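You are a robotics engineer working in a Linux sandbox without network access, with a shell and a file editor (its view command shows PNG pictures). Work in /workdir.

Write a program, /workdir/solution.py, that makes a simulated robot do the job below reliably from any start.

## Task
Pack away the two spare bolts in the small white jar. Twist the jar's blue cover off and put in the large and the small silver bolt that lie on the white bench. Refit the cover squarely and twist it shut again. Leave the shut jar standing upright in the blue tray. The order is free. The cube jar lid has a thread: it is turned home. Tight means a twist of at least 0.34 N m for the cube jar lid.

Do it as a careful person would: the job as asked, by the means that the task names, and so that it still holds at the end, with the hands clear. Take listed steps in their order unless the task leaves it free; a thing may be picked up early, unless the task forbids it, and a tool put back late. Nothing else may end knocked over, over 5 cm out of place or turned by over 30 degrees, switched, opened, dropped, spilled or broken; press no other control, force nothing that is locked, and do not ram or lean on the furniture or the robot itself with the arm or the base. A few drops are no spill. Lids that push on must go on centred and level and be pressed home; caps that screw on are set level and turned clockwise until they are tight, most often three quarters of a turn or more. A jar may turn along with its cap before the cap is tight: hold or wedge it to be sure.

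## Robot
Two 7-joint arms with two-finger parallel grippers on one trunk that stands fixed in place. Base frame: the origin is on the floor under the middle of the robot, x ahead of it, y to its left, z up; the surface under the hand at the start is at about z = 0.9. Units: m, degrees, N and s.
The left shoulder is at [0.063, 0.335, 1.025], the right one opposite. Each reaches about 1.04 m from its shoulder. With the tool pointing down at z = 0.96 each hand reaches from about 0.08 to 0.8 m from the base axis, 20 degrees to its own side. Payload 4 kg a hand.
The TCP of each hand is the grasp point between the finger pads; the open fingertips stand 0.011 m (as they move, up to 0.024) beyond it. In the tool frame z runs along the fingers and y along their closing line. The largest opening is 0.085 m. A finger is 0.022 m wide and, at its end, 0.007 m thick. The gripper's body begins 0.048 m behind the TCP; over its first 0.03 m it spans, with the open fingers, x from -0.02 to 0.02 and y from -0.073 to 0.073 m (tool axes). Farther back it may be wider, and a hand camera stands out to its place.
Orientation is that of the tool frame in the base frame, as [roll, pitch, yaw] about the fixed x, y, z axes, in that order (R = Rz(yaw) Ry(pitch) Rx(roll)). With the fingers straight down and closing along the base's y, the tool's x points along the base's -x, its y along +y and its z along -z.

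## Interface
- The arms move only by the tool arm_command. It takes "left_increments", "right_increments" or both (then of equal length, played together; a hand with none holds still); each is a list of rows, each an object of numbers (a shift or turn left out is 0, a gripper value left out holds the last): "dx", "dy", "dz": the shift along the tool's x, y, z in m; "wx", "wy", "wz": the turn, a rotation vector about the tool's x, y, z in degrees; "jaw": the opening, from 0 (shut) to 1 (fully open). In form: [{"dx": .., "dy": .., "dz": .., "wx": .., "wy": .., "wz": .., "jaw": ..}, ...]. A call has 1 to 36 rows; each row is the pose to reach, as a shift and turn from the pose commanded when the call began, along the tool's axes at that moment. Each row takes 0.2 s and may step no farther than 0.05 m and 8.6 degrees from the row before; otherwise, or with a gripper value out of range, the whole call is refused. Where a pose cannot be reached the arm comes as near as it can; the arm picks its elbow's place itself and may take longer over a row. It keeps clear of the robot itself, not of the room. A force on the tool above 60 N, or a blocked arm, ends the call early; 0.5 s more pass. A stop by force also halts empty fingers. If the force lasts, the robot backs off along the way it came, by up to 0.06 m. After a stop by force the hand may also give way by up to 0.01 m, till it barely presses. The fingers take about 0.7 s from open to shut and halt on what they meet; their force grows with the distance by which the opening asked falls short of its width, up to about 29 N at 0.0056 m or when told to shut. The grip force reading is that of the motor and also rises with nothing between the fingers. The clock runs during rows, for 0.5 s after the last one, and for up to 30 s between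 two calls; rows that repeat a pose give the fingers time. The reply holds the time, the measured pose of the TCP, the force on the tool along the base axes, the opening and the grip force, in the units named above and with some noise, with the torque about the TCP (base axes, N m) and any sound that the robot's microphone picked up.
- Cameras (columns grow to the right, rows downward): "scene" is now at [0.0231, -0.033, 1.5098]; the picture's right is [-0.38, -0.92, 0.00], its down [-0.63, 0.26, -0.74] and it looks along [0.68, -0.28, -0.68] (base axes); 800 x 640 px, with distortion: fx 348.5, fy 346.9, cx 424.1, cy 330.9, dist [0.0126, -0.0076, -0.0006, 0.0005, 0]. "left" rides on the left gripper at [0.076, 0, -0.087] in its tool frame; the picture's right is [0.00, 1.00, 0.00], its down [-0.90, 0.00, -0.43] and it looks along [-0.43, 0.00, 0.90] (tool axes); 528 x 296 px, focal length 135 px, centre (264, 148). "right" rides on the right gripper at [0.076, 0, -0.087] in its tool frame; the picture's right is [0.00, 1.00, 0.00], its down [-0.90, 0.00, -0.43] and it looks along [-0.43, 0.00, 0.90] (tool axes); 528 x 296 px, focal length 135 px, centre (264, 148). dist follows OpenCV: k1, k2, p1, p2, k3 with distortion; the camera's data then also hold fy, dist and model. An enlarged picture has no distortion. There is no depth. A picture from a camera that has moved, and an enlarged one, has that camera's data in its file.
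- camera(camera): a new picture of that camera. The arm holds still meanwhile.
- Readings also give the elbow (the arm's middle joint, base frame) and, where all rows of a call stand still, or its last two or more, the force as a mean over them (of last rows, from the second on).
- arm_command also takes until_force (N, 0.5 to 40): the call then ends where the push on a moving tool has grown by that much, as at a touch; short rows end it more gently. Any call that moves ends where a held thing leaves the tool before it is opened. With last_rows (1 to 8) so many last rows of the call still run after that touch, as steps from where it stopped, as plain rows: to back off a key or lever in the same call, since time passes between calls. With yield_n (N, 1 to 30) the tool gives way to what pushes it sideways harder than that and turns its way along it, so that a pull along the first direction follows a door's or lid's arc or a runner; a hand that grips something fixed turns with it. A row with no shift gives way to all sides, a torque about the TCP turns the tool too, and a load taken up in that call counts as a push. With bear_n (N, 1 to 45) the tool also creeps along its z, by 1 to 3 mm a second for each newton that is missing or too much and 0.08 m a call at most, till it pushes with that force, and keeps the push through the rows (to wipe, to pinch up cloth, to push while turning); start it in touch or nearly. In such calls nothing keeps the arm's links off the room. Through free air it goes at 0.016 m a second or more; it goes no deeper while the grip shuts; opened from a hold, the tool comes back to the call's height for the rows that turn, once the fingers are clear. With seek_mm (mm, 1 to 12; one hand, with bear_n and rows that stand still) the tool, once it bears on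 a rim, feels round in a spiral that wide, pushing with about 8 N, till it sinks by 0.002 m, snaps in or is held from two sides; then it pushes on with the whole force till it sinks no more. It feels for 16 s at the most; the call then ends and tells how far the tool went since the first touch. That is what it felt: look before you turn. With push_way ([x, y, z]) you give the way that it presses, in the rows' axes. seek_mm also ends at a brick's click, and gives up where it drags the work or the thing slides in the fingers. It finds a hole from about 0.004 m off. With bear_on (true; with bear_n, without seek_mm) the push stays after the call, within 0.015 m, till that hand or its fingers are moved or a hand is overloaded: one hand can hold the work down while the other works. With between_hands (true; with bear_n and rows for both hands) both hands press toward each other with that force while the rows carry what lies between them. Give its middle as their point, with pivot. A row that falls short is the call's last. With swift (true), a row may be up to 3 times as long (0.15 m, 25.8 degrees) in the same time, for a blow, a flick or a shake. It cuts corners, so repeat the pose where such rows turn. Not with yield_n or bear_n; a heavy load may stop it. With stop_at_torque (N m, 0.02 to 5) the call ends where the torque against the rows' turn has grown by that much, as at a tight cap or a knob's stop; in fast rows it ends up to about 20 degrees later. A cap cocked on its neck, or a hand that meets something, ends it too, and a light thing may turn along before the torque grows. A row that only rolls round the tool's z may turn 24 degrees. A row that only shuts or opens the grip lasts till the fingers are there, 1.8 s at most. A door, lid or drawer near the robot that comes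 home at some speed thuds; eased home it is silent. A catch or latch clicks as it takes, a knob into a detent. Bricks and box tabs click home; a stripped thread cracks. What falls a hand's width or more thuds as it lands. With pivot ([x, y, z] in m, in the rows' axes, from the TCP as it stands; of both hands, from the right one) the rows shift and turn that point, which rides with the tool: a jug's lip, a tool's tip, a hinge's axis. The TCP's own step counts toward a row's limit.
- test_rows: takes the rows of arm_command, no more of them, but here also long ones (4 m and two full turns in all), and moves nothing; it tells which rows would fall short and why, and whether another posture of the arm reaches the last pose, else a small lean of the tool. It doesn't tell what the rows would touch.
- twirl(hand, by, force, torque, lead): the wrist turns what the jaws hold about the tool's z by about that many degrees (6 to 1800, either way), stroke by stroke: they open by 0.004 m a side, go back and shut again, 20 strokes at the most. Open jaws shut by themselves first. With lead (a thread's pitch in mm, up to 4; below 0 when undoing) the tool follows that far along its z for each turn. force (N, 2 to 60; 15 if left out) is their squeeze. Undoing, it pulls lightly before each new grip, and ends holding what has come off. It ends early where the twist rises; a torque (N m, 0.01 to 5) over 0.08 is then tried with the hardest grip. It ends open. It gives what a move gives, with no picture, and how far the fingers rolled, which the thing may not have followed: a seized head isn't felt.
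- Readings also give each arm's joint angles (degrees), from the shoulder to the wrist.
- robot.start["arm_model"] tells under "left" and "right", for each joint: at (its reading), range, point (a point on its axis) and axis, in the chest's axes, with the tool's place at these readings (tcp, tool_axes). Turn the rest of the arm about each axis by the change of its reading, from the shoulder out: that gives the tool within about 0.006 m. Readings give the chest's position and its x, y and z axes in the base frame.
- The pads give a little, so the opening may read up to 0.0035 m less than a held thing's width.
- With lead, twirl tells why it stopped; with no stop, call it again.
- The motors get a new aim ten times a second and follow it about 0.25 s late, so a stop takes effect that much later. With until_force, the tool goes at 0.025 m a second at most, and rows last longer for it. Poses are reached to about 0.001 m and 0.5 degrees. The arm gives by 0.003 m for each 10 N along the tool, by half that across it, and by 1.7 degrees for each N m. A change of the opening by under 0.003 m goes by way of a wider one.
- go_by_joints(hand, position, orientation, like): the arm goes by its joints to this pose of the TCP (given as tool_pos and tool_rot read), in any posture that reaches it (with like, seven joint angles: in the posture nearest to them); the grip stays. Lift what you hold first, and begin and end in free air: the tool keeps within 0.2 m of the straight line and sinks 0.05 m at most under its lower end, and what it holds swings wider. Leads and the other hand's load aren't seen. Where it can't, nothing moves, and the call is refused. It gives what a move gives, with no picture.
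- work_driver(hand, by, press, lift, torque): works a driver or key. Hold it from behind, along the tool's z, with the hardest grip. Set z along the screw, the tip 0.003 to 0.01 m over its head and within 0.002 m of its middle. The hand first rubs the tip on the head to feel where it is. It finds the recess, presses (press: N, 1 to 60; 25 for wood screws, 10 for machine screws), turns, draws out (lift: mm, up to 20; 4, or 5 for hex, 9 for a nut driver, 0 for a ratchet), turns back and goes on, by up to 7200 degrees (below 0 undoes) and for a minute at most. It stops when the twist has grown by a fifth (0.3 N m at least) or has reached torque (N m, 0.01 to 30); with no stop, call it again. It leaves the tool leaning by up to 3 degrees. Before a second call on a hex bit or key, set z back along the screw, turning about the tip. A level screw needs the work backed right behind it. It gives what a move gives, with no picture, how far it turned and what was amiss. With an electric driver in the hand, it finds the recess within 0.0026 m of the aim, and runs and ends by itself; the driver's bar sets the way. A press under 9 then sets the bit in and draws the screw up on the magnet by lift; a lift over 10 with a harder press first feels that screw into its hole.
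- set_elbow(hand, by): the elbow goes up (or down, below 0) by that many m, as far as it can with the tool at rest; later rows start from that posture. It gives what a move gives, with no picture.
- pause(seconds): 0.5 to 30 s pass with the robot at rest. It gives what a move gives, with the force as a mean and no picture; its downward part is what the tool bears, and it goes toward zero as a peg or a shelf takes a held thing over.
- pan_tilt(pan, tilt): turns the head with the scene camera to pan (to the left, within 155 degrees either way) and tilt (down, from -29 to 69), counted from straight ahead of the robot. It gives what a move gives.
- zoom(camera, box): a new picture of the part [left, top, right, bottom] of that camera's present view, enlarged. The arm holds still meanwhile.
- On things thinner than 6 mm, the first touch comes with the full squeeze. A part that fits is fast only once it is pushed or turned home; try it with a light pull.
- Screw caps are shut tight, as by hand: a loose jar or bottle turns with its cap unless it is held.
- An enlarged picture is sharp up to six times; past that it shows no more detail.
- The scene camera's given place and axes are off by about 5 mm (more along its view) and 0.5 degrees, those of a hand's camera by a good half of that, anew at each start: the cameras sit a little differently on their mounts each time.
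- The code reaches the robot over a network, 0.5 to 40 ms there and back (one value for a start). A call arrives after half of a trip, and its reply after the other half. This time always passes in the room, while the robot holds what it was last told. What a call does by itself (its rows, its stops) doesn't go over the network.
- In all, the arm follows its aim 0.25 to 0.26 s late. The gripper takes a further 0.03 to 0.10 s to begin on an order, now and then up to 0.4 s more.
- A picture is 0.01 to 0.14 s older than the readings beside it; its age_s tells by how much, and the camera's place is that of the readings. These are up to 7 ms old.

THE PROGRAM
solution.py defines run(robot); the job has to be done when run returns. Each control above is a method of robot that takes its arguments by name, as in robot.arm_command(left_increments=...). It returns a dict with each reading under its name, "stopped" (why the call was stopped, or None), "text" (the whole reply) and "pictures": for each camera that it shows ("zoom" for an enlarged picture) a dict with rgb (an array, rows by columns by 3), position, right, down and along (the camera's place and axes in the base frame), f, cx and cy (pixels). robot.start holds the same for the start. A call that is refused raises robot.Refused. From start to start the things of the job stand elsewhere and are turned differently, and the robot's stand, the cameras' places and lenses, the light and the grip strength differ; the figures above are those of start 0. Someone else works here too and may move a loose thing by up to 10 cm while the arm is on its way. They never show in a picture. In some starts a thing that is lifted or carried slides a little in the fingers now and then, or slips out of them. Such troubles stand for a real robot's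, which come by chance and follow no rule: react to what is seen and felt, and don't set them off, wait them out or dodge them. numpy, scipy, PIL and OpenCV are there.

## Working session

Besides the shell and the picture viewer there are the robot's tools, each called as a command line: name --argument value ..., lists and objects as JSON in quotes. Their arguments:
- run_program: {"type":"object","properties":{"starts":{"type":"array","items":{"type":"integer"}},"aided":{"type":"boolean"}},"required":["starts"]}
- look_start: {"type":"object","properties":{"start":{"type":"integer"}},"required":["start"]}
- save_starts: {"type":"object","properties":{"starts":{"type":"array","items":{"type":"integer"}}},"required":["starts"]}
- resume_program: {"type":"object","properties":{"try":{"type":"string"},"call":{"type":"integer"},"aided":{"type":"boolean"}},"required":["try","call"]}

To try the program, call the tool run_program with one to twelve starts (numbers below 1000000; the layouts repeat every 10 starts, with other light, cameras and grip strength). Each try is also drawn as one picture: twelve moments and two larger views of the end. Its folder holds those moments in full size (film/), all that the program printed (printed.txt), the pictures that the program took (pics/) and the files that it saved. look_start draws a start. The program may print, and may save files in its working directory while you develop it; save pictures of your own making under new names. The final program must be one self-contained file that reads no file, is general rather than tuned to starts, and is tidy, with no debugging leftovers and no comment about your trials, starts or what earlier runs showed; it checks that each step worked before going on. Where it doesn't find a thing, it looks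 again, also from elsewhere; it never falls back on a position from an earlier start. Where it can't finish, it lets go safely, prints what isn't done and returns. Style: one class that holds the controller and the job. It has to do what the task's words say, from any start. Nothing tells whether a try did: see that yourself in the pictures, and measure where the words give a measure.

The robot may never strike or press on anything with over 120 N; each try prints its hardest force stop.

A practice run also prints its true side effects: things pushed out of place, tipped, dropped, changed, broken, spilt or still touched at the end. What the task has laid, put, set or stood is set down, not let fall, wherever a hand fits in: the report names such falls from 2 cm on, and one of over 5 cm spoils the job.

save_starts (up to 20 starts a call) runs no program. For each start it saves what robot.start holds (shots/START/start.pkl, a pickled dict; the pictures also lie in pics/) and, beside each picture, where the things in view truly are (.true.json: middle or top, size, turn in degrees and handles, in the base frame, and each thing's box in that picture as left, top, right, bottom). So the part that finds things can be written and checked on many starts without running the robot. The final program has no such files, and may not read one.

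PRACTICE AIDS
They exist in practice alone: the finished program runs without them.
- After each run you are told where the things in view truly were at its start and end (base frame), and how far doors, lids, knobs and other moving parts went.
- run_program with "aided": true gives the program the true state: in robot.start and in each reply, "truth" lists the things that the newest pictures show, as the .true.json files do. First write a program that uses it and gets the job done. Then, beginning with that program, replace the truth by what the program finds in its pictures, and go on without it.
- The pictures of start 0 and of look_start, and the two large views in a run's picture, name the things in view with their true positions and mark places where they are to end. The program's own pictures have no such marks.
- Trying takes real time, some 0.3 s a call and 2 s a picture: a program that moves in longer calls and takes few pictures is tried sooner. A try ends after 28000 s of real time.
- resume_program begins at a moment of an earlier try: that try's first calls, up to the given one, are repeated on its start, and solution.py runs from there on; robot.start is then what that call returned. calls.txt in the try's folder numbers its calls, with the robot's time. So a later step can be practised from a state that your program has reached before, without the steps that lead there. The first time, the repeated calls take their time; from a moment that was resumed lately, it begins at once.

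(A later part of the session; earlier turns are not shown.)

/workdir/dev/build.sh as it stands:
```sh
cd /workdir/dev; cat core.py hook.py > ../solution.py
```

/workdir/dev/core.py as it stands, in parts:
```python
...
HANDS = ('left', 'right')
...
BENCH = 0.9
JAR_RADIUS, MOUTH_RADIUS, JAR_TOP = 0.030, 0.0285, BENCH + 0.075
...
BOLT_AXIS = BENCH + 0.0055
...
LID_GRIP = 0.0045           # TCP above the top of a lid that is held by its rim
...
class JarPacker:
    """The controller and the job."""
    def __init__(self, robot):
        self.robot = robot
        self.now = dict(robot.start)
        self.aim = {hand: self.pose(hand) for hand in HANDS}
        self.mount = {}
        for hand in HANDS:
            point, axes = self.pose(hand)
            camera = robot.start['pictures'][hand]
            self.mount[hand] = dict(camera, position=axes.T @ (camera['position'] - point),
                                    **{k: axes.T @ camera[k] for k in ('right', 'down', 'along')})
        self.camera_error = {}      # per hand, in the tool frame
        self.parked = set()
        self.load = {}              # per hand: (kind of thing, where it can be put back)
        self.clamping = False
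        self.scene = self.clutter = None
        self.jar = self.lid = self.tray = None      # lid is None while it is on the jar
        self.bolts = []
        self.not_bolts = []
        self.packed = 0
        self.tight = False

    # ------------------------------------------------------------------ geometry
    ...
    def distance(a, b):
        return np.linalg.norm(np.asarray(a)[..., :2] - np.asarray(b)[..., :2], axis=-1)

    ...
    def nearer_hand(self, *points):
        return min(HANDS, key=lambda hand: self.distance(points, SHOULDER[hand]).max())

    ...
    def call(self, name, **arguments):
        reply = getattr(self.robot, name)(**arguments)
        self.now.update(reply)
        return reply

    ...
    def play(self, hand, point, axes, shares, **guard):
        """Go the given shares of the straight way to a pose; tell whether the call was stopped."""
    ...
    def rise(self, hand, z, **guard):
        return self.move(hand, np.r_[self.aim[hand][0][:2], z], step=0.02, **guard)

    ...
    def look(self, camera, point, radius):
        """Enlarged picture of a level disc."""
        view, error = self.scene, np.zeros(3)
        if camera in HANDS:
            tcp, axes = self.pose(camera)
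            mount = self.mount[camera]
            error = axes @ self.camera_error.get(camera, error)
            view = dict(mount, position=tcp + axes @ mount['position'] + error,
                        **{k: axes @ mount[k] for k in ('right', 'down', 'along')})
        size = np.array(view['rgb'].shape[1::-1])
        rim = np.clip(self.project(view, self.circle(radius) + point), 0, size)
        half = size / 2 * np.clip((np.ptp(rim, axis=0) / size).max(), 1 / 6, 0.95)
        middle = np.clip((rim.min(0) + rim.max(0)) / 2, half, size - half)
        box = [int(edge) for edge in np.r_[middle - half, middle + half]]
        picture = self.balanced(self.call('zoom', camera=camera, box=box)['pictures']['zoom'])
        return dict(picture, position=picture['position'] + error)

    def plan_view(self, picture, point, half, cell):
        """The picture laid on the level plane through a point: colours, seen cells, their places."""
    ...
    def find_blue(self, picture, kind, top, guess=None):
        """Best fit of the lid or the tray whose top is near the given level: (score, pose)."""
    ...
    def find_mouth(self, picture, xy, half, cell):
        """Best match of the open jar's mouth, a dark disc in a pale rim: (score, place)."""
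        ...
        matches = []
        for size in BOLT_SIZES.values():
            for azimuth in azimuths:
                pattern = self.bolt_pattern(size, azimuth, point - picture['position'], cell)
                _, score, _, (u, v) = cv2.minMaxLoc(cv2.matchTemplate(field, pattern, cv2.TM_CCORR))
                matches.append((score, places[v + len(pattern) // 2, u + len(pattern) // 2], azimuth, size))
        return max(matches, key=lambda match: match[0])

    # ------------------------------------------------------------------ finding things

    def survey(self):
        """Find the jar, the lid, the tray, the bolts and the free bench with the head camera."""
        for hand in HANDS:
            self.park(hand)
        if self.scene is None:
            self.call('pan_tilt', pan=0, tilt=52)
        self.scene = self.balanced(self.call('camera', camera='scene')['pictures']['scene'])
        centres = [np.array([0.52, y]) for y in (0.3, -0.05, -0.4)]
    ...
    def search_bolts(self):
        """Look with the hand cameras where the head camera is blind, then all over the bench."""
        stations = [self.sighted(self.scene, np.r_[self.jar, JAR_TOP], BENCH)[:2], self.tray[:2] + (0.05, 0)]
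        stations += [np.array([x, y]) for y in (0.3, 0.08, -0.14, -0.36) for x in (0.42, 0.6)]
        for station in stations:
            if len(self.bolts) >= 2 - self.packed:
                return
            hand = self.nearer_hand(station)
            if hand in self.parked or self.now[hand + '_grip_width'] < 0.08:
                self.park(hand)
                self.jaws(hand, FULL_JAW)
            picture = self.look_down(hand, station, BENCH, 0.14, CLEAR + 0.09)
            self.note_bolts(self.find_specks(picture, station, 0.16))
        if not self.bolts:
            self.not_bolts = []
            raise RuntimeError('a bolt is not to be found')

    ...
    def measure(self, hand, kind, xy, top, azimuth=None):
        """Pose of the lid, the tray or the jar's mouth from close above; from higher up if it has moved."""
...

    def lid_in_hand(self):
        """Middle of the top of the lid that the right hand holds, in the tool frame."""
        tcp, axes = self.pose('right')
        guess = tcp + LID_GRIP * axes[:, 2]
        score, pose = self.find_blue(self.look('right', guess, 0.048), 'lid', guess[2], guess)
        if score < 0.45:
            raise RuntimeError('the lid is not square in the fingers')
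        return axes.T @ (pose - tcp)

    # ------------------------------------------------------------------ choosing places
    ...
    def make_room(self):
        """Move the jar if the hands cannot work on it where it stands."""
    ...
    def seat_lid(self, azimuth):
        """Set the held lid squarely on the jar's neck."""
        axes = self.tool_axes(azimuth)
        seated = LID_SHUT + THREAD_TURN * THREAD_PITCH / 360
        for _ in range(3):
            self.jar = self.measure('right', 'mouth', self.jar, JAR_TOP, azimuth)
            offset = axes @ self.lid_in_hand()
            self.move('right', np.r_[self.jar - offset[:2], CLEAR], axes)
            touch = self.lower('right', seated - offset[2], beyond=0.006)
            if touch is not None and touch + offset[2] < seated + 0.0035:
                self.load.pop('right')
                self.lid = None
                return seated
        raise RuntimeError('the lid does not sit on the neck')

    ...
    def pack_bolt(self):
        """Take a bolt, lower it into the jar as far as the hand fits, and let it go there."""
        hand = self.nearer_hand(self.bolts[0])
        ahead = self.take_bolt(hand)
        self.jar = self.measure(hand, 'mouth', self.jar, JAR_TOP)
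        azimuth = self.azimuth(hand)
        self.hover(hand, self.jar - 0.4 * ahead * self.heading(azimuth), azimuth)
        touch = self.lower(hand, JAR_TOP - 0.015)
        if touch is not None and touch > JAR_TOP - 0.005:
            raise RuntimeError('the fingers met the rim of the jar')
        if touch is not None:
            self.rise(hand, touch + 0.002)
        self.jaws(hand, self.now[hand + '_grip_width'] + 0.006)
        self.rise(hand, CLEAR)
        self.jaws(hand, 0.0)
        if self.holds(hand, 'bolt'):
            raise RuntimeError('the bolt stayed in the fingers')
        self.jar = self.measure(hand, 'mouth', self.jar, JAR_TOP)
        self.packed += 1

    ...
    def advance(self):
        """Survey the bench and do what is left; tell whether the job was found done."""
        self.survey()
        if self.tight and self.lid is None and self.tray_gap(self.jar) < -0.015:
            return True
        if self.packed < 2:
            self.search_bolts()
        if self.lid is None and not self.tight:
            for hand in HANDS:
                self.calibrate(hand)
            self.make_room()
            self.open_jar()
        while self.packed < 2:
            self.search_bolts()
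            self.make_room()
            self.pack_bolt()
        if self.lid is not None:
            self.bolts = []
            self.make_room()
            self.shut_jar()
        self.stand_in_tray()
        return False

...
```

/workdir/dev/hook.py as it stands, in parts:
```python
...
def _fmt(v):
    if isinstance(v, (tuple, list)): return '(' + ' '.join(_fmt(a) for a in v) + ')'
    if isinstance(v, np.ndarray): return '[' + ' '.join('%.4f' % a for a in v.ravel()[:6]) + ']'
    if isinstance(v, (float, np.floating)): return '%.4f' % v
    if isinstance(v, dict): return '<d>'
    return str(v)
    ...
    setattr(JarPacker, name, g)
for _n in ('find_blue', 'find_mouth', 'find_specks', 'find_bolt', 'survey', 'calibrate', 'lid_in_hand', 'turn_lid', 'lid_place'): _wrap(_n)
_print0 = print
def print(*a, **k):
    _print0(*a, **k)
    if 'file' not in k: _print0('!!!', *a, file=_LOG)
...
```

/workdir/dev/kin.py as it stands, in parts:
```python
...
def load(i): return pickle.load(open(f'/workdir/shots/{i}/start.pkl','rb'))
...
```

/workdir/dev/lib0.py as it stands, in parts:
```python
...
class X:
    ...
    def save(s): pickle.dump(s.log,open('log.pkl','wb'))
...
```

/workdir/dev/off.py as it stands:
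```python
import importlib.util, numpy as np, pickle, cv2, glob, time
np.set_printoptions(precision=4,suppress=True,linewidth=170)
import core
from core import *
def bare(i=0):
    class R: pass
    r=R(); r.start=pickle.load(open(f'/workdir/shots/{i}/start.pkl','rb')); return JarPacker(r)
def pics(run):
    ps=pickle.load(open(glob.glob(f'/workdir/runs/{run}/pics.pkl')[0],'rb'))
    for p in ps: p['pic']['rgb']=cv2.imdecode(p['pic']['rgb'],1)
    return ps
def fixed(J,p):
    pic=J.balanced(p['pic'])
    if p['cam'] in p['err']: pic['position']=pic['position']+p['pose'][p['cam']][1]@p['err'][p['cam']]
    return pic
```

```bash
cd /workdir/dev; cat > st1.py <<'E'
from off import *
import os,sys
J=bare()
E=[]
for r in sorted(os.listdir('/workdir/runs')):
    if not r.startswith(tuple(sys.argv[1:])): continue
    P=pics(r)
    for i,p in enumerate(P):
        if 'lid_in_hand' in p['stack']:
            tcp,axes=p['pose']['right']
            g=tcp+LID_GRIP*axes[:,2]
            s,pose=J.find_blue(fixed(J,p),'lid',g[2],g)
            t=np.array(p['truth']['cube jar lid'][0])+(0,0,.007)
            m=P[i-1]; jt=np.array(m['truth']['cube jar'][0])
            sm,xy=J.find_mouth(fixed(J,m),jt[:2],0.03,0.0004)
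            e1=axes.T@(pose-t)*1000; e2=(axes.T@np.r_[xy-jt[:2],0])[:2]*1000
            print(r,'lid err',e1.round(1),'mouth err',e2.round(1),'diff',(e1[:2]-e2).round(1),'off',(axes.T@(pose-tcp)*1000).round(1),'cal',(p['err']['right']*1000).round(1))
            E.append(np.r_[e1,e2])
print(np.mean(E,0),np.std(E,0))
E
python3 st1.py 013 014
```

```text
013_start10 lid err [ 0.  -0.   0.3] mouth err [0.6 0.6] diff [-0.5 -0.6] off [-0.3  0.5  4.2] cal [-0.1  0.4 -6.5]
013_start3 lid err [ 0.1  0.8 -0.8] mouth err [0.8 0.3] diff [-0.8  0.5] off [ 1.4  0.6 -3.2] cal [-4.  -2.7  0.8]
014_start20 lid err [ 0.2  0.6 -0.2] mouth err [0.6 0. ] diff [-0.3  0.6] off [0.5 0.4 2.9] cal [-1.1 -2.  -0.3]
014_start20 lid err [ 0.1  0.6 -0.1] mouth err [ 0.3 -0.3] diff [-0.2  0.9] off [0.8 0.6 3. ] cal [-1.1 -2.  -0.3]
014_start21 lid err [-1.3  0.7  0.4] mouth err [-0.3 -0.3] diff [-1.   0.9] off [-1.4  0.4  4.6] cal [-1.4 -1.9  3.7]
014_start21 lid err [-1.7  0.2  1.1] mouth err [ 0.  -0.6] diff [-1.7  0.7] off [-1.4  0.6  3.3] cal [-1.4 -1.9  3.7]
014_start21 lid err [-1.7  0.5  1. ] mouth err [-0.6 -0.6] diff [-1.1  1.1] off [-1.5  0.8  3. ] cal [-1.4 -1.9  3.7]
014_start21 lid err [-2.1  0.6  1.2] mouth err [-0.8  0.3] diff [-1.3  0.4] off [-2.8  0.8  3.9] cal [-1.4 -1.9  3.7]
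014_start21 lid err [-1.3  0.7  0.6] mouth err [-0.6 -0.6] diff [-0.7  1.3] off [-3.3  0.6  3. ] cal [-1.4 -1.9  3.7]
014_start22 lid err [ 0.1 -0.6  0.7] mouth err [ 0.  -0.6] diff [ 0.1 -0.1] off [-0.3 -0.5  4.9] cal [-2.4 -2.   0.5]
014_start23 lid err [0.2 0.7 0.1] mouth err [0.3 0.3] diff [-0.   0.4] off [-0.2  0.4  5.5] cal [-0.7 -1.2  6.1]
014_start24 lid err [0.3 0.1 0.3] mouth err [ 0.8 -0.3] diff [-0.6  0.3] off [1.1 0.4 4.4] cal [ 3.5 -1.4 -4.1]
014_start25 lid err [-0.2 -0.5 -0.3] mouth err [ 0.3 -0.3] diff [-0.4 -0.2] off [ 1.3 -0.3  4.9] cal [ 1.6 -0.   1.5]
014_start26 lid err [-1.2  0.5  0.7] mouth err [ 0.3 -0.3] diff [-1.5  0.8] off [-1.4  0.3 -0.8] cal [0.6 0.4 3. ]
014_start27 lid err [-0.1 -0.2  0.1] mouth err [0. 0.] diff [-0.1 -0.2] off [-1.2 -0.4  4.8] cal [2.4 2.6 3.4]
014_start28 lid err [ 0.2  0.3 -0. ] mouth err [ 0.  -0.6] diff [0.2 0.9] off [0.6 0.4 4.3] cal [ 2.5 -1.1 -2.9]
014_start29 lid err [-0.5 -0.   1.3] mouth err [ 0.9 -0.8] diff [-1.3  0.8] off [-1.1 -0.4 -0.6] cal [ 0.8 -1.5 -2. ]
014_start31 lid err [-0.1  0.9  0.3] mouth err [0.3 0.3] diff [-0.4  0.6] off [0.3 0.6 4. ] cal [-0.6 -1.6  5.8]
014_start32 lid err [-0.   0.8 -0.6] mouth err [0.3 0.8] diff [-0.3 -0. ] off [0.2 0.6 4.5] cal [ 5.   2.6 -5.9]
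[-0.4617  0.344   0.3222  0.1641 -0.1334] [0.7746 0.4413 0.5756 0.4704 0.444 ]
```

```bash
cd /workdir/dev; cat > res.py <<'E'

def resumed(robot, **state):
    robot.start['pictures'] = {h: robot.camera(camera=h)['pictures'][h] for h in HANDS}
    J = JarPacker(robot)
    J.__dict__.update(state)
    return J
E
cat > x1.py <<'E'

def run(robot):
    J = resumed(robot, jar=np.array([0.5174, 0.0515]), parked={'left'})
    r = J.call('arm_command', right_increments=[{}] * 2, bear_n=8.0, seek_mm=4.0)
    print(r['text'])
    J.call('camera', camera='right')
    J.call('camera', camera='scene')
E
cat core.py hook.py res.py x1.py > ../solution.py; sed -n 115,119p ../runs/014_start21/calls.txt | cut -c1-200
```

```text
115 225.4 s zoom
116 227.0 s arm_command
117 229.2 s arm_command
118 230.6 s arm_command
119 232.1 s arm_command
```

resume_program --try "014_start21" --call 117 --aided true

```text
start 21: the program ran to its end; ended at 247 s after 5 calls; force stops 0; side effects: cube jar/cap is still touched; picture: runs/015_start21/film.png
truly, at the start (base frame, m): cube jar middle [0.52, 0.05, 0.938], turned -90.0 degrees; large bolt middle [0.408, 0.275, 0.907], turned 26.0 degrees; small bolt middle [0.381, 0.07, 0.905], turned -40.0 degrees; blue tray top [0.615, -0.194, 0.902], turned 60.0 degrees; cube jar lid middle [0.52, 0.05, 0.971], turned -90.0 degrees; blue tray middle [0.615, -0.194, 0.916], turned 60.0 degrees; marker pen middle [0.7, 0.34, 0.909], turned -78.0 degrees
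truly, at the end (base frame, m): cube jar middle [0.52, 0.049, 0.937], turned -91.0 degrees; blue tray top [0.615, -0.194, 0.902], turned 60.0 degrees; cube jar lid middle [0.52, 0.049, 0.974], turned 127.0 degrees; fibreboard offcut middle [0.703, 0.063, 0.903], turned -125.0 degrees; usb stick middle [0.726, -0.035, 0.904], turned -70.0 degrees; blue tray middle [0.615, -0.194, 0.916], turned 60.0 degrees; yellow cube middle [0.75, -0.128, 0.915], turned -102.0 degrees; hex key middle [0.77, 0.23, 0.902], turned -110.0 degrees; red cube middle [0.75, -0.175, 0.915], turned -89.0 degrees; blue cube middle [0.808, -0.128, 0.915], turned -87.0 degrees; marker pen middle [0.7, 0.34, 0.909], turned -78.0 degrees; spares tray middle [0.81, -0.175, 0.912], turned -90.0 degrees; red cube middle [0.866, -0.128, 0.915], turned -96.0 degrees
time_s: 246.9
left_tool_pos: [0.3601, 0.5502, 1.1702]
left_tool_rot: [-179.9, 0.2, -24.4]
left_contact_force: [-0.1, 0.4, 0.3]
left_mean force: [0.02, 0.01, 0.01]
left_torque: [-0.04, -0.02, -0.03]
left_grip_width: 0.0
left_gripper_force: 22.8
left_joint angles: [-40.3, 8.4, -5.0, 74.6, 1.0, 97.0, 59.8]
left_elbow: [0.1037, 0.3735, 1.4397]
right_tool_pos: [0.5194, 0.0494, 0.9863]
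right_tool_rot: [-179.5, 0.2, -45.7]
right_contact_force: [-0.6, 0.8, 6.5]
right_mean force: [-0.17, -0.11, 7.83]
right_torque: [-0.05, 0.02, 0.02]
right_grip_width: 0.0687
right_gripper_force: 28.4
right_joint angles: [45.3, 42.1, 13.8, 55.9, -9.6, 82.4, -79.4]
right_elbow: [0.2621, -0.1322, 1.3357]
right joints allow a turn about the tool's z of: [110.0, -280.0]
the right tool went since the first touch: [0.0007, -0.0012, 0.0]
chest position: [0.0001, -0.0001, 1.0248]
chest axes: [[1.0, 0.0, 0.0001], [0.0, 1.0, 0.0], [-0.0001, 0.0, 1.0]]
head pan, tilt: [0.0, 52.1]
```

```bash
cd /workdir/dev; cat > st2.py <<'E'
from off import *
import os,sys,pickle
from PIL import Image
J=bare()
rows=[];D=[]
for r in sorted(os.listdir('/workdir/runs')):
    if not r.startswith(tuple(sys.argv[1:])): continue
    P=pics(r); row=[]
    for i,p in enumerate(P):
        if p['stack'].startswith('pack_bolt/measure'):
            jt=np.array(p['truth']['cube jar'][0]); pic=fixed(J,p)
            sm,xy=J.find_mouth(pic,jt[:2],0.03,0.0004)
            rgb,seen,pl=J.plan_view(pic,np.r_[xy,BENCH+0.007],0.032,0.0004)
            D.append((r,len(row),rgb))
            row.append(np.clip(rgb*1.5,0,255).astype('u1'))
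    rows.append(np.hstack(row[:4]))
pickle.dump(D,open('floors.pkl','wb'))
if len(rows)%2: rows.append(rows[0]*0)
n=len(rows)//2
Image.fromarray(np.hstack([np.vstack(rows[:n]),np.vstack(rows[n:])])).save('/tmp/m.png')
E
python3 st2.py 013 014
```

```text
(no output)
```

View /tmp/m.png

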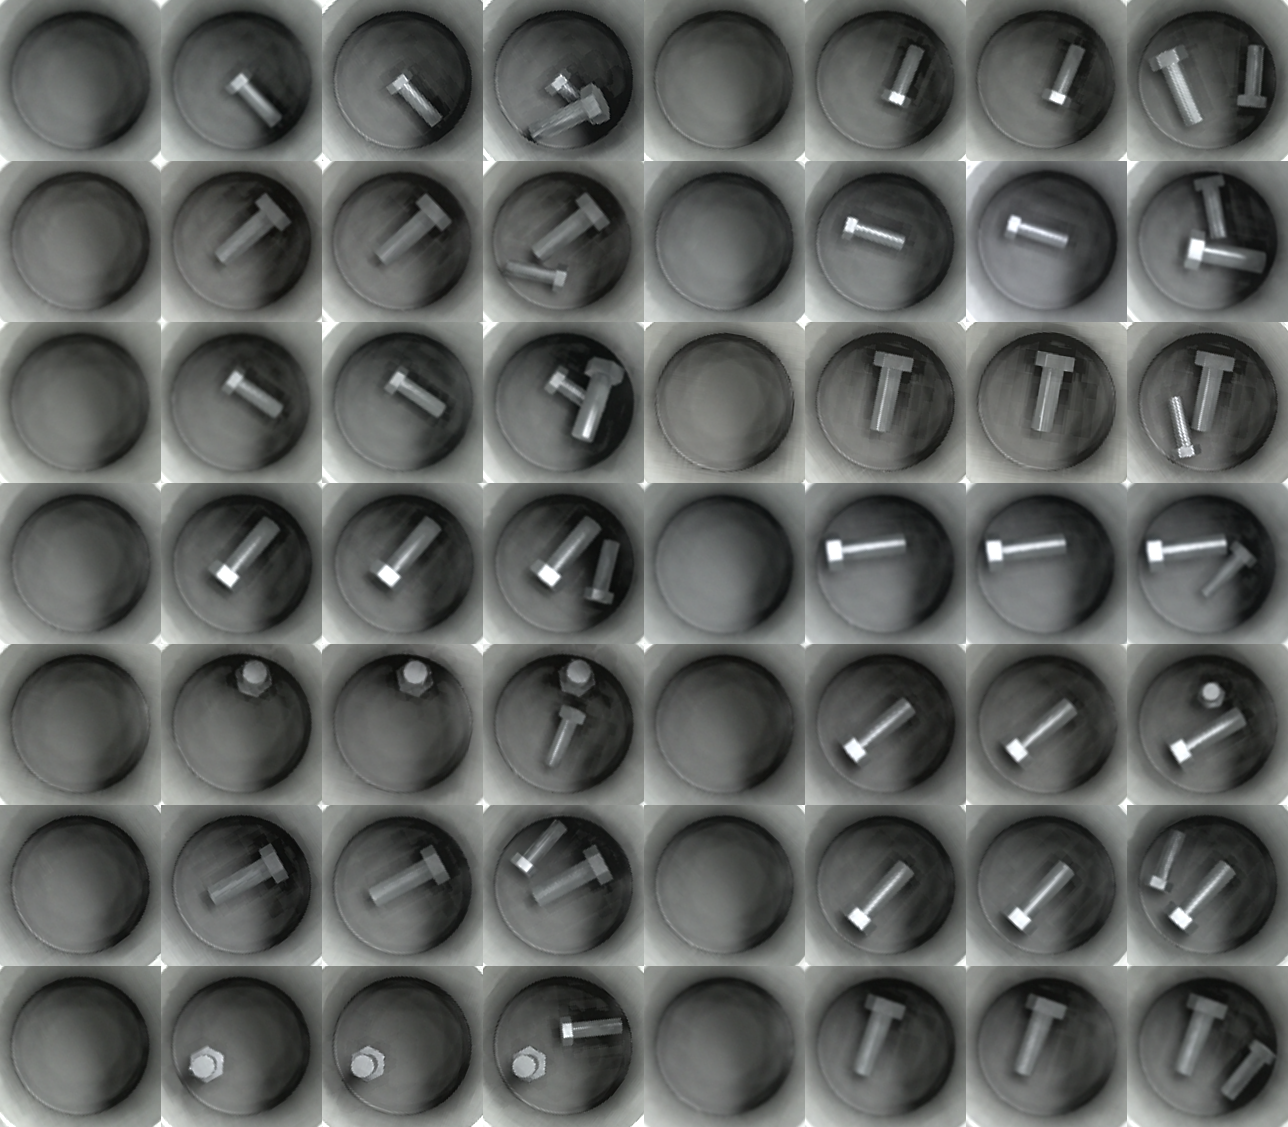

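```bash
cd /workdir/dev; cat > st3.py <<'E'
import pickle,cv2,numpy as np
from PIL import Image
D=pickle.load(open('floors.pkl','rb'))
cell=0.0004
def metal(rgb):
    grey=cv2.GaussianBlur(np.log(rgb.mean(2)+10),(0,0),1.2)
    n=len(grey); y,x=np.mgrid[:n,:n]-n//2
    inside=np.hypot(x,y)*cell<0.0235
    disc=cv2.getStructuringElement(cv2.MORPH_ELLIPSE,(41,41))
    g=np.where(inside,grey,9).astype('f4')
    top=grey-cv2.dilate(np.where(inside,cv2.erode(g,disc),0).astype('f4'),disc)
    m=((top>TH)&inside).astype('u1')
    m=cv2.morphologyEx(m,cv2.MORPH_OPEN,np.ones((5,5),'u1'))
    return m
for TH in (0.2,0.28,0.35):
    out={};ims={}
    for r,k,rgb in D:
        m=metal(rgb); out.setdefault(r,[]).append(int(m.sum()*cell*cell*1e6)); ims.setdefault(r,[]).append(m*255)
    print(TH,list(out.values()))
    if TH==0.28:
        rows=[np.hstack(v[:4]) for v in ims.values()]; n=len(rows)//2
        Image.fromarray(np.hstack([np.vstack(rows[:n]),np.vstack(rows[n:2*n])])).resize((900,790)).save('/tmp/m.png')
E
python3 st3.py
```

```text
0.2 [[0, 244, 168, 347], [0, 364, 343, 596], [0, 361, 357, 489], [0, 459, 470, 625], [16, 148, 191, 530], [0, 345, 322, 483], [0, 143, 129, 376], [0, 291, 258, 595], [0, 147, 167, 548], [0, 440, 417, 694], [0, 180, 177, 367], [0, 317, 274, 486], [0, 345, 320, 530], [6, 347, 400, 695]]
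0.28 [[0, 163, 155, 282], [0, 297, 290, 456], [0, 294, 299, 463], [0, 341, 298, 507], [0, 137, 131, 365], [0, 261, 249, 393], [0, 129, 111, 317], [0, 235, 202, 481], [0, 129, 132, 461], [0, 293, 325, 491], [0, 152, 151, 293], [0, 210, 196, 372], [0, 232, 230, 359], [0, 298, 294, 542]]
0.35 [[0, 151, 146, 262], [0, 262, 256, 395], [0, 240, 223, 446], [0, 282, 272, 468], [0, 132, 123, 282], [0, 212, 209, 341], [0, 114, 92, 275], [0, 173, 175, 437], [0, 116, 116, 410], [0, 269, 283, 434], [0, 137, 137, 240], [0, 192, 175, 295], [0, 180, 172, 267], [0, 260, 266, 471]]
```

View /tmp/m.png

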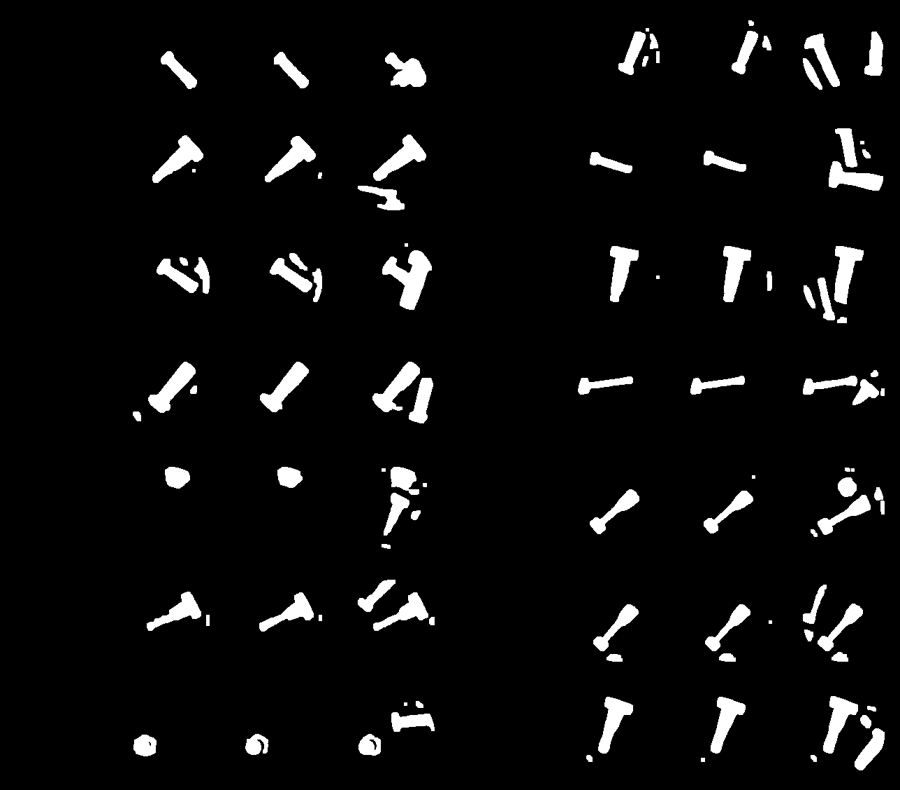

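```bash
cd /workdir/runs; ls 014_start20 | head -20; cat > /workdir/dev/ev.py <<'E'
# events in aided logs: jumps of things that the robot didn't carry, slides, retries
import re,sys,os,numpy as np
for r in sorted(os.listdir('/workdir/runs')):
    if not r.startswith(tuple(sys.argv[1:])): continue
    f=f'/workdir/runs/{r}/log.txt'
    if not os.path.exists(f): continue
    last={};n=0;stack='';ev=[];turn=[];T=0
    for l in open(f):
        m=re.match(r'(\d+) t(\d+) (\S+)',l)
        if m:
            n=int(m[1]);stack=m[3];T=int(m[2])
            if 'seek' in l or 'first touch' in l: ev.append(f'{n} seek')
            if 'STOP' in l and 'as was asked' not in l and 'torque' not in l: ev.append(f'{n} {stack} '+l.split('STOP')[1][:70])
        m=re.match(r'\s+TRUTH (.*) \[(.*)\] (\S+) (\S+)',l)
        if m:
            p=np.array(eval(m[2]));name=m[1]
            if name in last:
                q=last[name]
                if np.linalg.norm((p-q)[:2])>0.006 and abs(p[2]-q[2])<0.003 and p[2]<0.9405 and 'cube jar lid'!=name or (name=='cube jar lid' and np.linalg.norm((p-q)[:2])>0.006 and p[2]<0.91 and q[2]<0.91):
                    if not('bolt' in name and np.linalg.norm((p-last.get('cube jar',p+1))[:2])<0.03) and 'stand_jar' not in stack: ev.append(f'{n} {stack[:40]} MOVED {name} {q}->{p}')
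            last[name]=p
        if l.startswith('!!!') and 'Done' not in l and 'calls' not in l: ev.append(f'{n} '+l[4:].strip()[:110])
        if 'lid_in_hand  [' in l:
            v=np.array([float(a) for a in l.split('[')[1].split(']')[0].split()])
            if np.linalg.norm(v-(0,0,.0045))>0.003: ev.append(f'{n} slid {v}')
    print(r,T,'s',' | '.join(ev))
E
python3 /workdir/dev/ev.py 013 014 | cut -c1-400
```

```text
calls.txt
film
film.png
log.txt
pics
pics.pkl
printed.txt
solution.py
013_start10 394 s 166 Looking again: it found no way there; nothing moved | 197 Looking again: the jar or its lid is not to be seen | 201 Looking again: the jar or its lid is not to be seen | 205 Looking again: the jar or its lid is not to be seen | 209 Looking again: the jar or its lid is not to be seen | 213 Looking again: the jar or its lid is not to be seen | 217 Looking again: the jar or its 
013_start3 330 s 115 slid [ 0.0014  0.0006 -0.0032] | 166 Looking again: the jar or its lid is not to be seen | 170 Looking again: the jar or its lid is not to be seen | 174 Looking again: the jar or its lid is not to be seen | 178 Looking again: the jar or its lid is not to be seen | 182 Looking again: the jar or its lid is not to be seen | 186 Looking again: the jar or its lid is not to be seen 
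014_start20 383 s 
014_start21 398 s 129 Looking again: the lid does not sit on the neck | 157 slid [-0.0033  0.0006  0.003 ]
014_start22 375 s 
014_start23 369 s 
014_start24 335 s 
014_start25 319 s 
014_start26 370 s 132 slid [-0.0014  0.0003 -0.0008]
014_start27 335 s 56 Looking again: the lid slipped out of the fingers
014_start28 352 s 
014_start29 324 s 115 slid [-0.0011 -0.0004 -0.0006]
014_start31 332 s 
014_start32 369 s 
```

```bash
cd /workdir/dev; cat > ed.py <<'E'
class Ed:
    def __init__(s,f='/workdir/dev/core.py'): s.f=f; s.t=open(f).read()
    def __enter__(s): return s
    def __call__(s,a,b):
        assert s.t.count(a)==1,(s.t.count(a),a)
        s.t=s.t.replace(a,b)
    def method(s,name,new):
        import re
        m=re.search(r'(    @staticmethod\n)?    def %s\(.*?(?=\n    def |\n    @staticmethod|\n    # -----|\n\ndef run)'%name,s.t,re.S)
        assert m,name
        s.t=s.t[:m.start()]+new.strip('\n')+'\n'+s.t[m.end():]
    def __exit__(s,e,*a):
        if e is None: open(s.f,'w').write(s.t)
E
python3 - <<'E'
from ed import Ed
with Ed() as rep:
    rep("        self.scene = self.clutter = None\n","        self.scene = self.picture = self.clutter = None\n")
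    rep("        self.packed = 0\n","        self.packed = 0\n        self.metal = 0.0            # area of the jar's floor that bolts cover\n")
    rep("""        return dict(picture, position=picture['position'] + error)
""","""        self.picture = dict(picture, position=picture['position'] + error)
        return self.picture
""")
    rep("""    # ------------------------------------------------------------------ finding things
""",'''    def metal_in_jar(self, picture):
        """Area that bright metal covers on the dark floor of the open jar."""
        cell = 0.0004
        rgb, _, places = self.plan_view(picture, np.r_[self.jar, BOLT_AXIS], 0.03, cell)
        grey = cv2.GaussianBlur(np.log(rgb.mean(2) + 10), (0, 0), 1.2)
        inside = self.distance(places, self.jar) < 0.0235
        disc = cv2.getStructuringElement(cv2.MORPH_ELLIPSE, (41, 41))
        floor = cv2.dilate(cv2.erode(np.where(inside, grey, grey.max()), disc) * inside, disc)
        bright = ((grey - floor > 0.3) & inside).astype('u1')
        return cv2.morphologyEx(bright, cv2.MORPH_OPEN, np.ones((5, 5), 'u1')).sum() * cell ** 2

    # ------------------------------------------------------------------ finding things
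''')
    rep('''    def lid_in_hand(self):''','''    def look_into_jar(self, hand):
        """Measure where the open jar stands; tell whether a new bolt shows on its floor."""
        self.jar = self.measure(hand, 'mouth', self.jar, JAR_TOP)
        before, self.metal = self.metal, self.metal_in_jar(self.picture)
        return self.metal > before + 55e-6

    def lid_in_hand(self):''')
    rep("        return axes.T @ (pose - tcp)\n","        return axes.T @ (pose - tcp) * (1, 0, 1)\n")
    rep("""            if touch is not None and touch + offset[2] < seated + 0.0035:
                self.load.pop('right')
""","""            if touch is not None and 0.0035 < touch + offset[2] - seated < 0.012:
                self.play('right', *self.aim['right'], [1, 1], bear_n=8.0, seek_mm=4.0)
                self.rise('right', self.pose('right')[0][2])
                touch = self.pose('right')[0][2]
                self.jar = (self.pose('right')[0] + offset)[:2]
            if touch is not None and touch + offset[2] < seated + 0.0035:
                self.load.pop('right')
""")
    rep("""        self.jar = self.measure(hand, 'mouth', self.jar, JAR_TOP)
        azimuth = self.azimuth(hand)
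""","""        self.look_into_jar(hand)
        aimed, azimuth = self.jar, self.azimuth(hand)
""")
    rep("""        self.jar = self.measure(hand, 'mouth', self.jar, JAR_TOP)
        self.packed += 1
""","""        if not self.look_into_jar(hand) and self.distance(self.jar, aimed) > 0.005:
            raise RuntimeError('the bolt missed the jar')
        self.packed += 1
""")
    rep("""        for station in stations:
            if len(self.bolts) >= 2 - self.packed:
                return
""","""        if self.lid is not None and len(self.bolts) < 2 - self.packed:
            self.packed += self.look_into_jar(self.nearer_hand(self.jar))
        for station in stations:
            if len(self.bolts) >= 2 - self.packed:
                return
""")
    rep("""            self.search_bolts()
            self.make_room()
            self.pack_bolt()
""","""            self.search_bolts()
            if self.bolts:
                self.make_room()
                self.pack_bolt()
""")
with Ed('hook.py') as rep:
    rep("'turn_lid', 'lid_place')","'turn_lid', 'lid_place', 'metal_in_jar')")
    rep("    if isinstance(v, (float, np.floating)): return '%.4f' % v","    if isinstance(v, (float, np.floating)): return '%.4f' % v if abs(v) > 1e-3 else '%.0fe-6' % (v * 1e6)")
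E
sh build.sh; python3 -c "import ast;ast.parse(open('/workdir/solution.py').read())"
```

```text
(no output)
```

run_program --starts '[33,34,35,36,37,38,39,40,41,42,43,44]'

```text
start 33: the program ran to its end; ended at 332 s after 166 calls; force stops 0; side effects: none; picture: runs/016_start33/film.png
truly, at the start (base frame, m): cube jar middle [0.47, 0.05, 0.938], turned -90.0 degrees; large bolt middle [0.46, 0.27, 0.907], turned -168.0 degrees; small bolt middle [0.46, -0.064, 0.905], turned -111.0 degrees; blue tray top [0.369, -0.321, 0.902], turned -5.0 degrees; cube jar lid middle [0.47, 0.05, 0.971], turned -90.0 degrees; blue tray middle [0.369, -0.321, 0.916], turned -5.0 degrees; fibreboard offcut middle [0.653, 0.063, 0.903], turned -125.0 degrees; red cube middle [0.7, -0.175, 0.915], turned -89.0 degrees; yellow cube middle [0.7, -0.128, 0.915], turned -102.0 degrees; usb stick middle [0.676, -0.035, 0.904], turned -70.0 degrees; green cube middle [0.7, -0.222, 0.915], turned -100.0 degrees; marker pen middle [0.65, 0.34, 0.909], turned -78.0 degrees
truly, at the end (base frame, m): cube jar middle [0.368, -0.321, 0.94], turned -91.0 degrees; large bolt middle [0.361, -0.313, 0.913], turned 166.0 degrees; blue tray top [0.369, -0.321, 0.902], turned -5.0 degrees; cube jar lid middle [0.368, -0.321, 0.974], turned -102.0 degrees; blue tray middle [0.369, -0.321, 0.916], turned -5.0 degrees; belt conveyor middle [0.735, -0.752, 0.941], turned -92.0 degrees; marker pen middle [0.65, 0.34, 0.909], turned -78.0 degrees
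truly, parts that move: top pedestal drawer slides from 0 (shut) to 455 (open) mm: 0 at the start, 0 to 0 on the way, 0 at the end
Done: both bolts are in the jar, its lid is tight and it stands in the blue tray.
calls 166 pics 28

start 34: the program ran to its end; ended at 336 s after 167 calls; force stops 0; side effects: none; picture: runs/016_start34/film.png
truly, at the start (base frame, m): cube jar middle [0.57, 0.05, 0.938], turned -90.0 degrees; large bolt middle [0.671, 0.213, 0.907], turned 68.0 degrees; small bolt middle [0.642, -0.15, 0.905], turned -65.0 degrees; blue tray top [0.539, -0.1, 0.902], turned -77.0 degrees; cube jar lid middle [0.57, 0.05, 0.971], turned -90.0 degrees; blue tray middle [0.539, -0.1, 0.916], turned -77.0 degrees
truly, at the end (base frame, m): cube jar middle [0.541, -0.099, 0.94], turned -92.0 degrees; blue tray top [0.539, -0.1, 0.902], turned -77.0 degrees
Done: both bolts are in the jar, its lid is tight and it stands in the blue tray.
calls 167 pics 28

start 35: the program ran to its end; ended at 323 s after 162 calls; force stops 0; side effects: none; picture: runs/016_start35/film.png
truly, at the start (base frame, m): cube jar middle [0.47, 0.05, 0.938], turned -90.0 degrees; large bolt middle [0.349, -0.007, 0.907], turned -8.0 degrees; small bolt middle [0.508, -0.04, 0.905], turned 133.0 degrees; blue tray top [0.509, -0.191, 0.902], turned -89.0 degrees; cube jar lid middle [0.47, 0.05, 0.971], turned -90.0 degrees; blue tray middle [0.509, -0.191, 0.916], turned -89.0 degrees; fibreboard offcut middle [0.653, 0.063, 0.903], turned -125.0 degrees; usb stick middle [0.676, -0.035, 0.904], turned -70.0 degrees; yellow cube middle [0.7, -0.128, 0.915], turned -102.0 degrees; red cube middle [0.7, -0.175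, 0.915], turned -89.0 degrees; green cube middle [0.7, -0.222, 0.915], turned -100.0 degrees; marker pen middle [0.65, 0.34, 0.909], turned -78.0 degrees
truly, at the end (base frame, m): cube jar middle [0.509, -0.192, 0.94], turned -91.0 degrees; large bolt middle [0.511, -0.199, 0.921], turned -85.0 degrees; blue tray top [0.509, -0.191, 0.902], turned -89.0 degrees; belt conveyor middle [0.735, -0.752, 0.941], turned -92.0 degrees; marker pen middle [0.65, 0.34, 0.909], turned -78.0 degrees
Done: both bolts are in the jar, its lid is tight and it stands in the blue tray.
calls 162 pics 28

start 36: the program crashed; ended at 544 s after 328 calls; force stops 0; side effects: none; picture: runs/016_start36/film.png
truly, at the start (base frame, m): cube jar middle [0.57, 0.05, 0.938], turned -90.0 degrees; large bolt middle [0.435, 0.315, 0.907], turned -64.0 degrees; small bolt middle [0.54, -0.169, 0.905], turned -14.0 degrees; blue tray top [0.497, -0.306, 0.902], turned 25.0 degrees; blue tray middle [0.497, -0.306, 0.916], turned 25.0 degrees; cube jar lid middle [0.57, 0.05, 0.971], turned -90.0 degrees
truly, at the end (base frame, m): cube jar middle [0.57, 0.049, 0.938], turned -90.0 degrees; large bolt middle [0.435, 0.315, 0.907], turned -64.0 degrees; blue tray top [0.497, -0.306, 0.902], turned 25.0 degrees; blue tray middle [0.497, -0.306, 0.916], turned 25.0 degrees
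Looking again: a bolt is no longer where it was seen
Looking again: a bolt is not to be found
Looking again: a bolt is no longer where it was seen
Looking again: a bolt is not to be found
Looking again: a bolt is no longer where it was seen
Looking again: a bolt is not to be found
Looking again: a bolt is no longer where it was seen
Looking again: a bolt is not to be found
Looking again: a bolt is no longer where it was seen
Looking again: a bolt is not to be found
calls 328 pics 111
Traceback (most recent call last):
  File "solution.py", line 1027, in run
    try: JarPacker(robot).work()
         ~~~~~~~~~~~~~~~~~~~~~^^
  File "solution.py", line 965, in work
    left = [f'{2 - self.packed} bolt(s) not in the jar'] * (self.packed < 2)
           ~~~~~~~~~~~~~~~~~~~~~~~~~~~~~~~~~~~~~~~~~~~~~~^~~~~~~~~~~~~~~~~~~
TypeError: can't multiply sequence by non-int of type 'numpy.bool'

start 37: the program ran to its end; ended at 347 s after 172 calls; force stops 0; side effects: none; picture: runs/016_start37/film.png
truly, at the start (base frame, m): cube jar middle [0.52, 0.0, 0.938], turned -90.0 degrees; large bolt middle [0.411, 0.113, 0.907], turned -129.0 degrees; blue tray top [0.599, -0.177, 0.902], turned -31.0 degrees; cube jar lid middle [0.52, 0.0, 0.971], turned -90.0 degrees; blue tray middle [0.599, -0.177, 0.916], turned -31.0 degrees; fibreboard offcut middle [0.703, 0.013, 0.903], turned -125.0 degrees
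truly, at the end (base frame, m): cube jar middle [0.599, -0.176, 0.94], turned -92.0 degrees; large bolt middle [0.602, -0.195, 0.921], turned -161.0 degrees; blue tray top [0.599, -0.177, 0.902], turned -31.0 degrees
Done: both bolts are in the jar, its lid is tight and it stands in the blue tray.
calls 172 pics 29

start 38: the program ran to its end; ended at 386 s after 196 calls; force stops 0; side effects: none; picture: runs/016_start38/film.png
truly, at the start (base frame, m): cube jar middle [0.47, 0.05, 0.938], turned -90.0 degrees; large bolt middle [0.507, 0.155, 0.907], turned 11.0 degrees; small bolt middle [0.458, 0.123, 0.905], turned 169.0 degrees; blue tray top [0.429, -0.48, 0.902], turned -9.0 degrees; cube jar lid middle [0.47, 0.05, 0.971], turned -90.0 degrees; blue tray middle [0.429, -0.48, 0.916], turned -9.0 degrees; marker pen middle [0.65, 0.34, 0.909], turned -78.0 degrees; fibreboard offcut middle [0.653, 0.064, 0.903], turned -125.0 degrees; green cube middle [0.7, -0.222, 0.915], turned -100.0 degrees; red cube middle [0.7, -0.175, 0.915], turned -89.0 degrees; hex key middle [0.72, 0.23, 0.902], turned -110.0 degrees; yellow cube middle [0.7, -0.128, 0.915], turned -102.0 degrees; usb stick middle [0.676, -0.035, 0.904], turned -70.0 degrees; catch tray middle [0.72, -0.374, 0.916], turned -92.0 degrees; green cube middle [0.758, -0.222, 0.915], turned -85.0 degrees; yellow cube middle [0.758, -0.175, 0.915], turned -98.0 degrees
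truly, at the end (base frame, m): cube jar middle [0.43, -0.48, 0.94], turned -96.0 degrees; large bolt middle [0.445, -0.477, 0.911], turned -54.0 degrees; blue tray top [0.429, -0.48, 0.902], turned -9.0 degrees; cube jar lid middle [0.43, -0.48, 0.974], turned -115.0 degrees; blue tray middle [0.429, -0.48, 0.916], turned -9.0 degrees; belt conveyor middle [0.735, -0.752, 0.941], turned -92.0 degrees; marker pen middle [0.65, 0.34, 0.909], turned -78.0 degrees
Looking again: the lid slipped out of the fingers
Done: both bolts are in the jar, its lid is tight and it stands in the blue tray.
calls 196 pics 34

start 39: the program ran to its end; ended at 329 s after 166 calls; force stops 0; side effects: none; picture: runs/016_start39/film.png
truly, at the start (base frame, m): cube jar middle [0.52, 0.1, 0.938], turned -90.0 degrees; large bolt middle [0.411, 0.247, 0.907], turned 1.0 degrees; small bolt middle [0.408, -0.054, 0.905], turned 50.0 degrees; blue tray top [0.605, -0.171, 0.902], turned 37.0 degrees; cube jar lid middle [0.52, 0.1, 0.971], turned -90.0 degrees; blue tray middle [0.605, -0.171, 0.916], turned 37.0 degrees; fibreboard offcut middle [0.703, 0.113, 0.903], turned -125.0 degrees; marker pen middle [0.7, 0.39, 0.909], turned -78.0 degrees; hex key middle [0.77, 0.28, 0.902], turned -110.0 degrees
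truly, at the end (base frame, m): cube jar middle [0.605, -0.172, 0.94], turned -92.0 degrees; large bolt middle [0.609, -0.173, 0.913], turned -72.0 degrees; small bolt middle [0.604, -0.191, 0.91], turned -7.0 degrees; blue tray top [0.605, -0.171, 0.902], turned 37.0 degrees
Done: both bolts are in the jar, its lid is tight and it stands in the blue tray.
calls 166 pics 28

start 40: the program ran to its end; ended at 424 s after 207 calls; force stops 0; side effects: none; picture: runs/016_start40/film.png
truly, at the start (base frame, m): cube jar middle [0.47, 0.1, 0.938], turned -90.0 degrees; large bolt middle [0.536, 0.107, 0.907], turned 171.0 degrees; small bolt middle [0.397, -0.138, 0.905], turned -38.0 degrees; blue tray top [0.515, -0.309, 0.902], turned -18.0 degrees; cube jar lid middle [0.47, 0.1, 0.971], turned -90.0 degrees; blue tray middle [0.515, -0.309, 0.916], turned -18.0 degrees; green cube middle [0.7, -0.172, 0.915], turned -100.0 degrees; red cube middle [0.7, -0.125, 0.915], turned -89.0 degrees; yellow cube middle [0.7, -0.078, 0.915], turned -102.0 degrees; fibreboard offcut middle [0.653, 0.113, 0.903], turned -125.0 degrees; catch tray middle [0.72, -0.324, 0.916], turned -92.0 degrees; green cube middle [0.758, -0.172, 0.915], turned -85.0 degrees; usb stick middle [0.676, 0.015, 0.904], turned -70.0 degrees; yellow cube middle [0.758, -0.125, 0.915], turned -98.0 degrees
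truly, at the end (base frame, m): cube jar middle [0.518, -0.309, 0.94], turned -92.0 degrees; blue tray top [0.515, -0.309, 0.902], turned -18.0 degrees; cube jar lid middle [0.518, -0.309, 0.974], turned -128.0 degrees; marker pen middle [0.65, 0.39, 0.909], turned -78.0 degrees; blue tray middle [0.515, -0.309, 0.916], turned -18.0 degrees; belt conveyor middle [0.735, -0.702, 0.941], turned -92.0 degrees
Looking again: the lid slipped out of the fingers
Done: both bolts are in the jar, its lid is tight and it stands in the blue tray.
calls 207 pics 35

start 41: the program ran to its end; ended at 334 s after 167 calls; force stops 0; side effects: none; picture: runs/016_start41/film.png
truly, at the start (base frame, m): cube jar middle [0.52, 0.05, 0.938], turned -90.0 degrees; large bolt middle [0.408, 0.275, 0.907], turned 26.0 degrees; small bolt middle [0.381, 0.07, 0.905], turned -40.0 degrees; blue tray top [0.615, -0.194, 0.902], turned 60.0 degrees; cube jar lid middle [0.52, 0.05, 0.971], turned -90.0 degrees; blue tray middle [0.615, -0.194, 0.916], turned 60.0 degrees; fibreboard offcut middle [0.703, 0.063, 0.903], turned -125.0 degrees
truly, at the end (base frame, m): cube jar middle [0.615, -0.193, 0.94], turned -92.0 degrees; large bolt middle [0.624, -0.188, 0.911], turned -74.0 degrees; blue tray top [0.615, -0.194, 0.902], turned 60.0 degrees
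Done: both bolts are in the jar, its lid is tight and it stands in the blue tray.
calls 167 pics 28

start 42: the program ran to its end; ended at 377 s after 186 calls; force stops 0; side effects: none; picture: runs/016_start42/film.png
truly, at the start (base frame, m): cube jar middle [0.57, 0.1, 0.938], turned -90.0 degrees; large bolt middle [0.675, 0.259, 0.907], turned -98.0 degrees; small bolt middle [0.439, 0.016, 0.905], turned 166.0 degrees; blue tray top [0.638, -0.332, 0.902], turned 25.0 degrees; cube jar lid middle [0.57, 0.1, 0.971], turned -90.0 degrees; blue tray middle [0.638, -0.332, 0.916], turned 25.0 degrees
truly, at the end (base frame, m): cube jar middle [0.638, -0.331, 0.94], turned -92.0 degrees; blue tray top [0.638, -0.332, 0.902], turned 25.0 degrees; cube jar lid middle [0.638, -0.331, 0.974], turned -130.0 degrees
Done: both bolts are in the jar, its lid is tight and it stands in the blue tray.
calls 185 pics 29

start 43: the program ran to its end; ended at 353 s after 168 calls; force stops 0; side effects: none; picture: runs/016_start43/film.png
truly, at the start (base frame, m): cube jar middle [0.47, 0.05, 0.938], turned -90.0 degrees; large bolt middle [0.46, 0.27, 0.907], turned -168.0 degrees; small bolt middle [0.46, -0.064, 0.905], turned -111.0 degrees; blue tray top [0.369, -0.321, 0.902], turned -5.0 degrees; cube jar lid middle [0.47, 0.05, 0.971], turned -90.0 degrees; blue tray middle [0.369, -0.321, 0.916], turned -5.0 degrees; fibreboard offcut middle [0.653, 0.063, 0.903], turned -125.0 degrees; usb stick middle [0.676, -0.035, 0.904], turned -70.0 degrees; yellow cube middle [0.7, -0.128, 0.915], turned -102.0 degrees; red cube middle [0.7, -0.175, 0.915], turned -89.0 degrees; green cube middle [0.7, -0.222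, 0.915], turned -100.0 degrees; marker pen middle [0.65, 0.34, 0.909], turned -78.0 degrees
truly, at the end (base frame, m): cube jar middle [0.369, -0.321, 0.94], turned -92.0 degrees; large bolt middle [0.363, -0.326, 0.913], turned 117.0 degrees; blue tray top [0.369, -0.321, 0.902], turned -5.0 degrees; cube jar lid middle [0.369, -0.321, 0.974], turned -132.0 degrees; blue tray middle [0.369, -0.321, 0.916], turned -5.0 degrees; belt conveyor middle [0.735, -0.752, 0.941], turned -92.0 degrees; marker pen middle [0.65, 0.34, 0.909], turned -78.0 degrees
Done: both bolts are in the jar, its lid is tight and it stands in the blue tray.
calls 168 pics 28

start 44: the program ran to its end; ended at 342 s after 166 calls; force stops 0; side effects: none; picture: runs/016_start44/film.png
truly, at the start (base frame, m): cube jar middle [0.57, 0.05, 0.938], turned -90.0 degrees; large bolt middle [0.671, 0.213, 0.907], turned 68.0 degrees; small bolt middle [0.642, -0.15, 0.905], turned -65.0 degrees; blue tray top [0.539, -0.1, 0.902], turned -77.0 degrees; cube jar lid middle [0.57, 0.05, 0.971], turned -90.0 degrees; blue tray middle [0.539, -0.1, 0.916], turned -77.0 degrees
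truly, at the end (base frame, m): cube jar middle [0.54, -0.1, 0.94], turned -93.0 degrees; blue tray top [0.539, -0.1, 0.902], turned -77.0 degrees
Done: both bolts are in the jar, its lid is tight and it stands in the blue tray.
calls 166 pics 28
```

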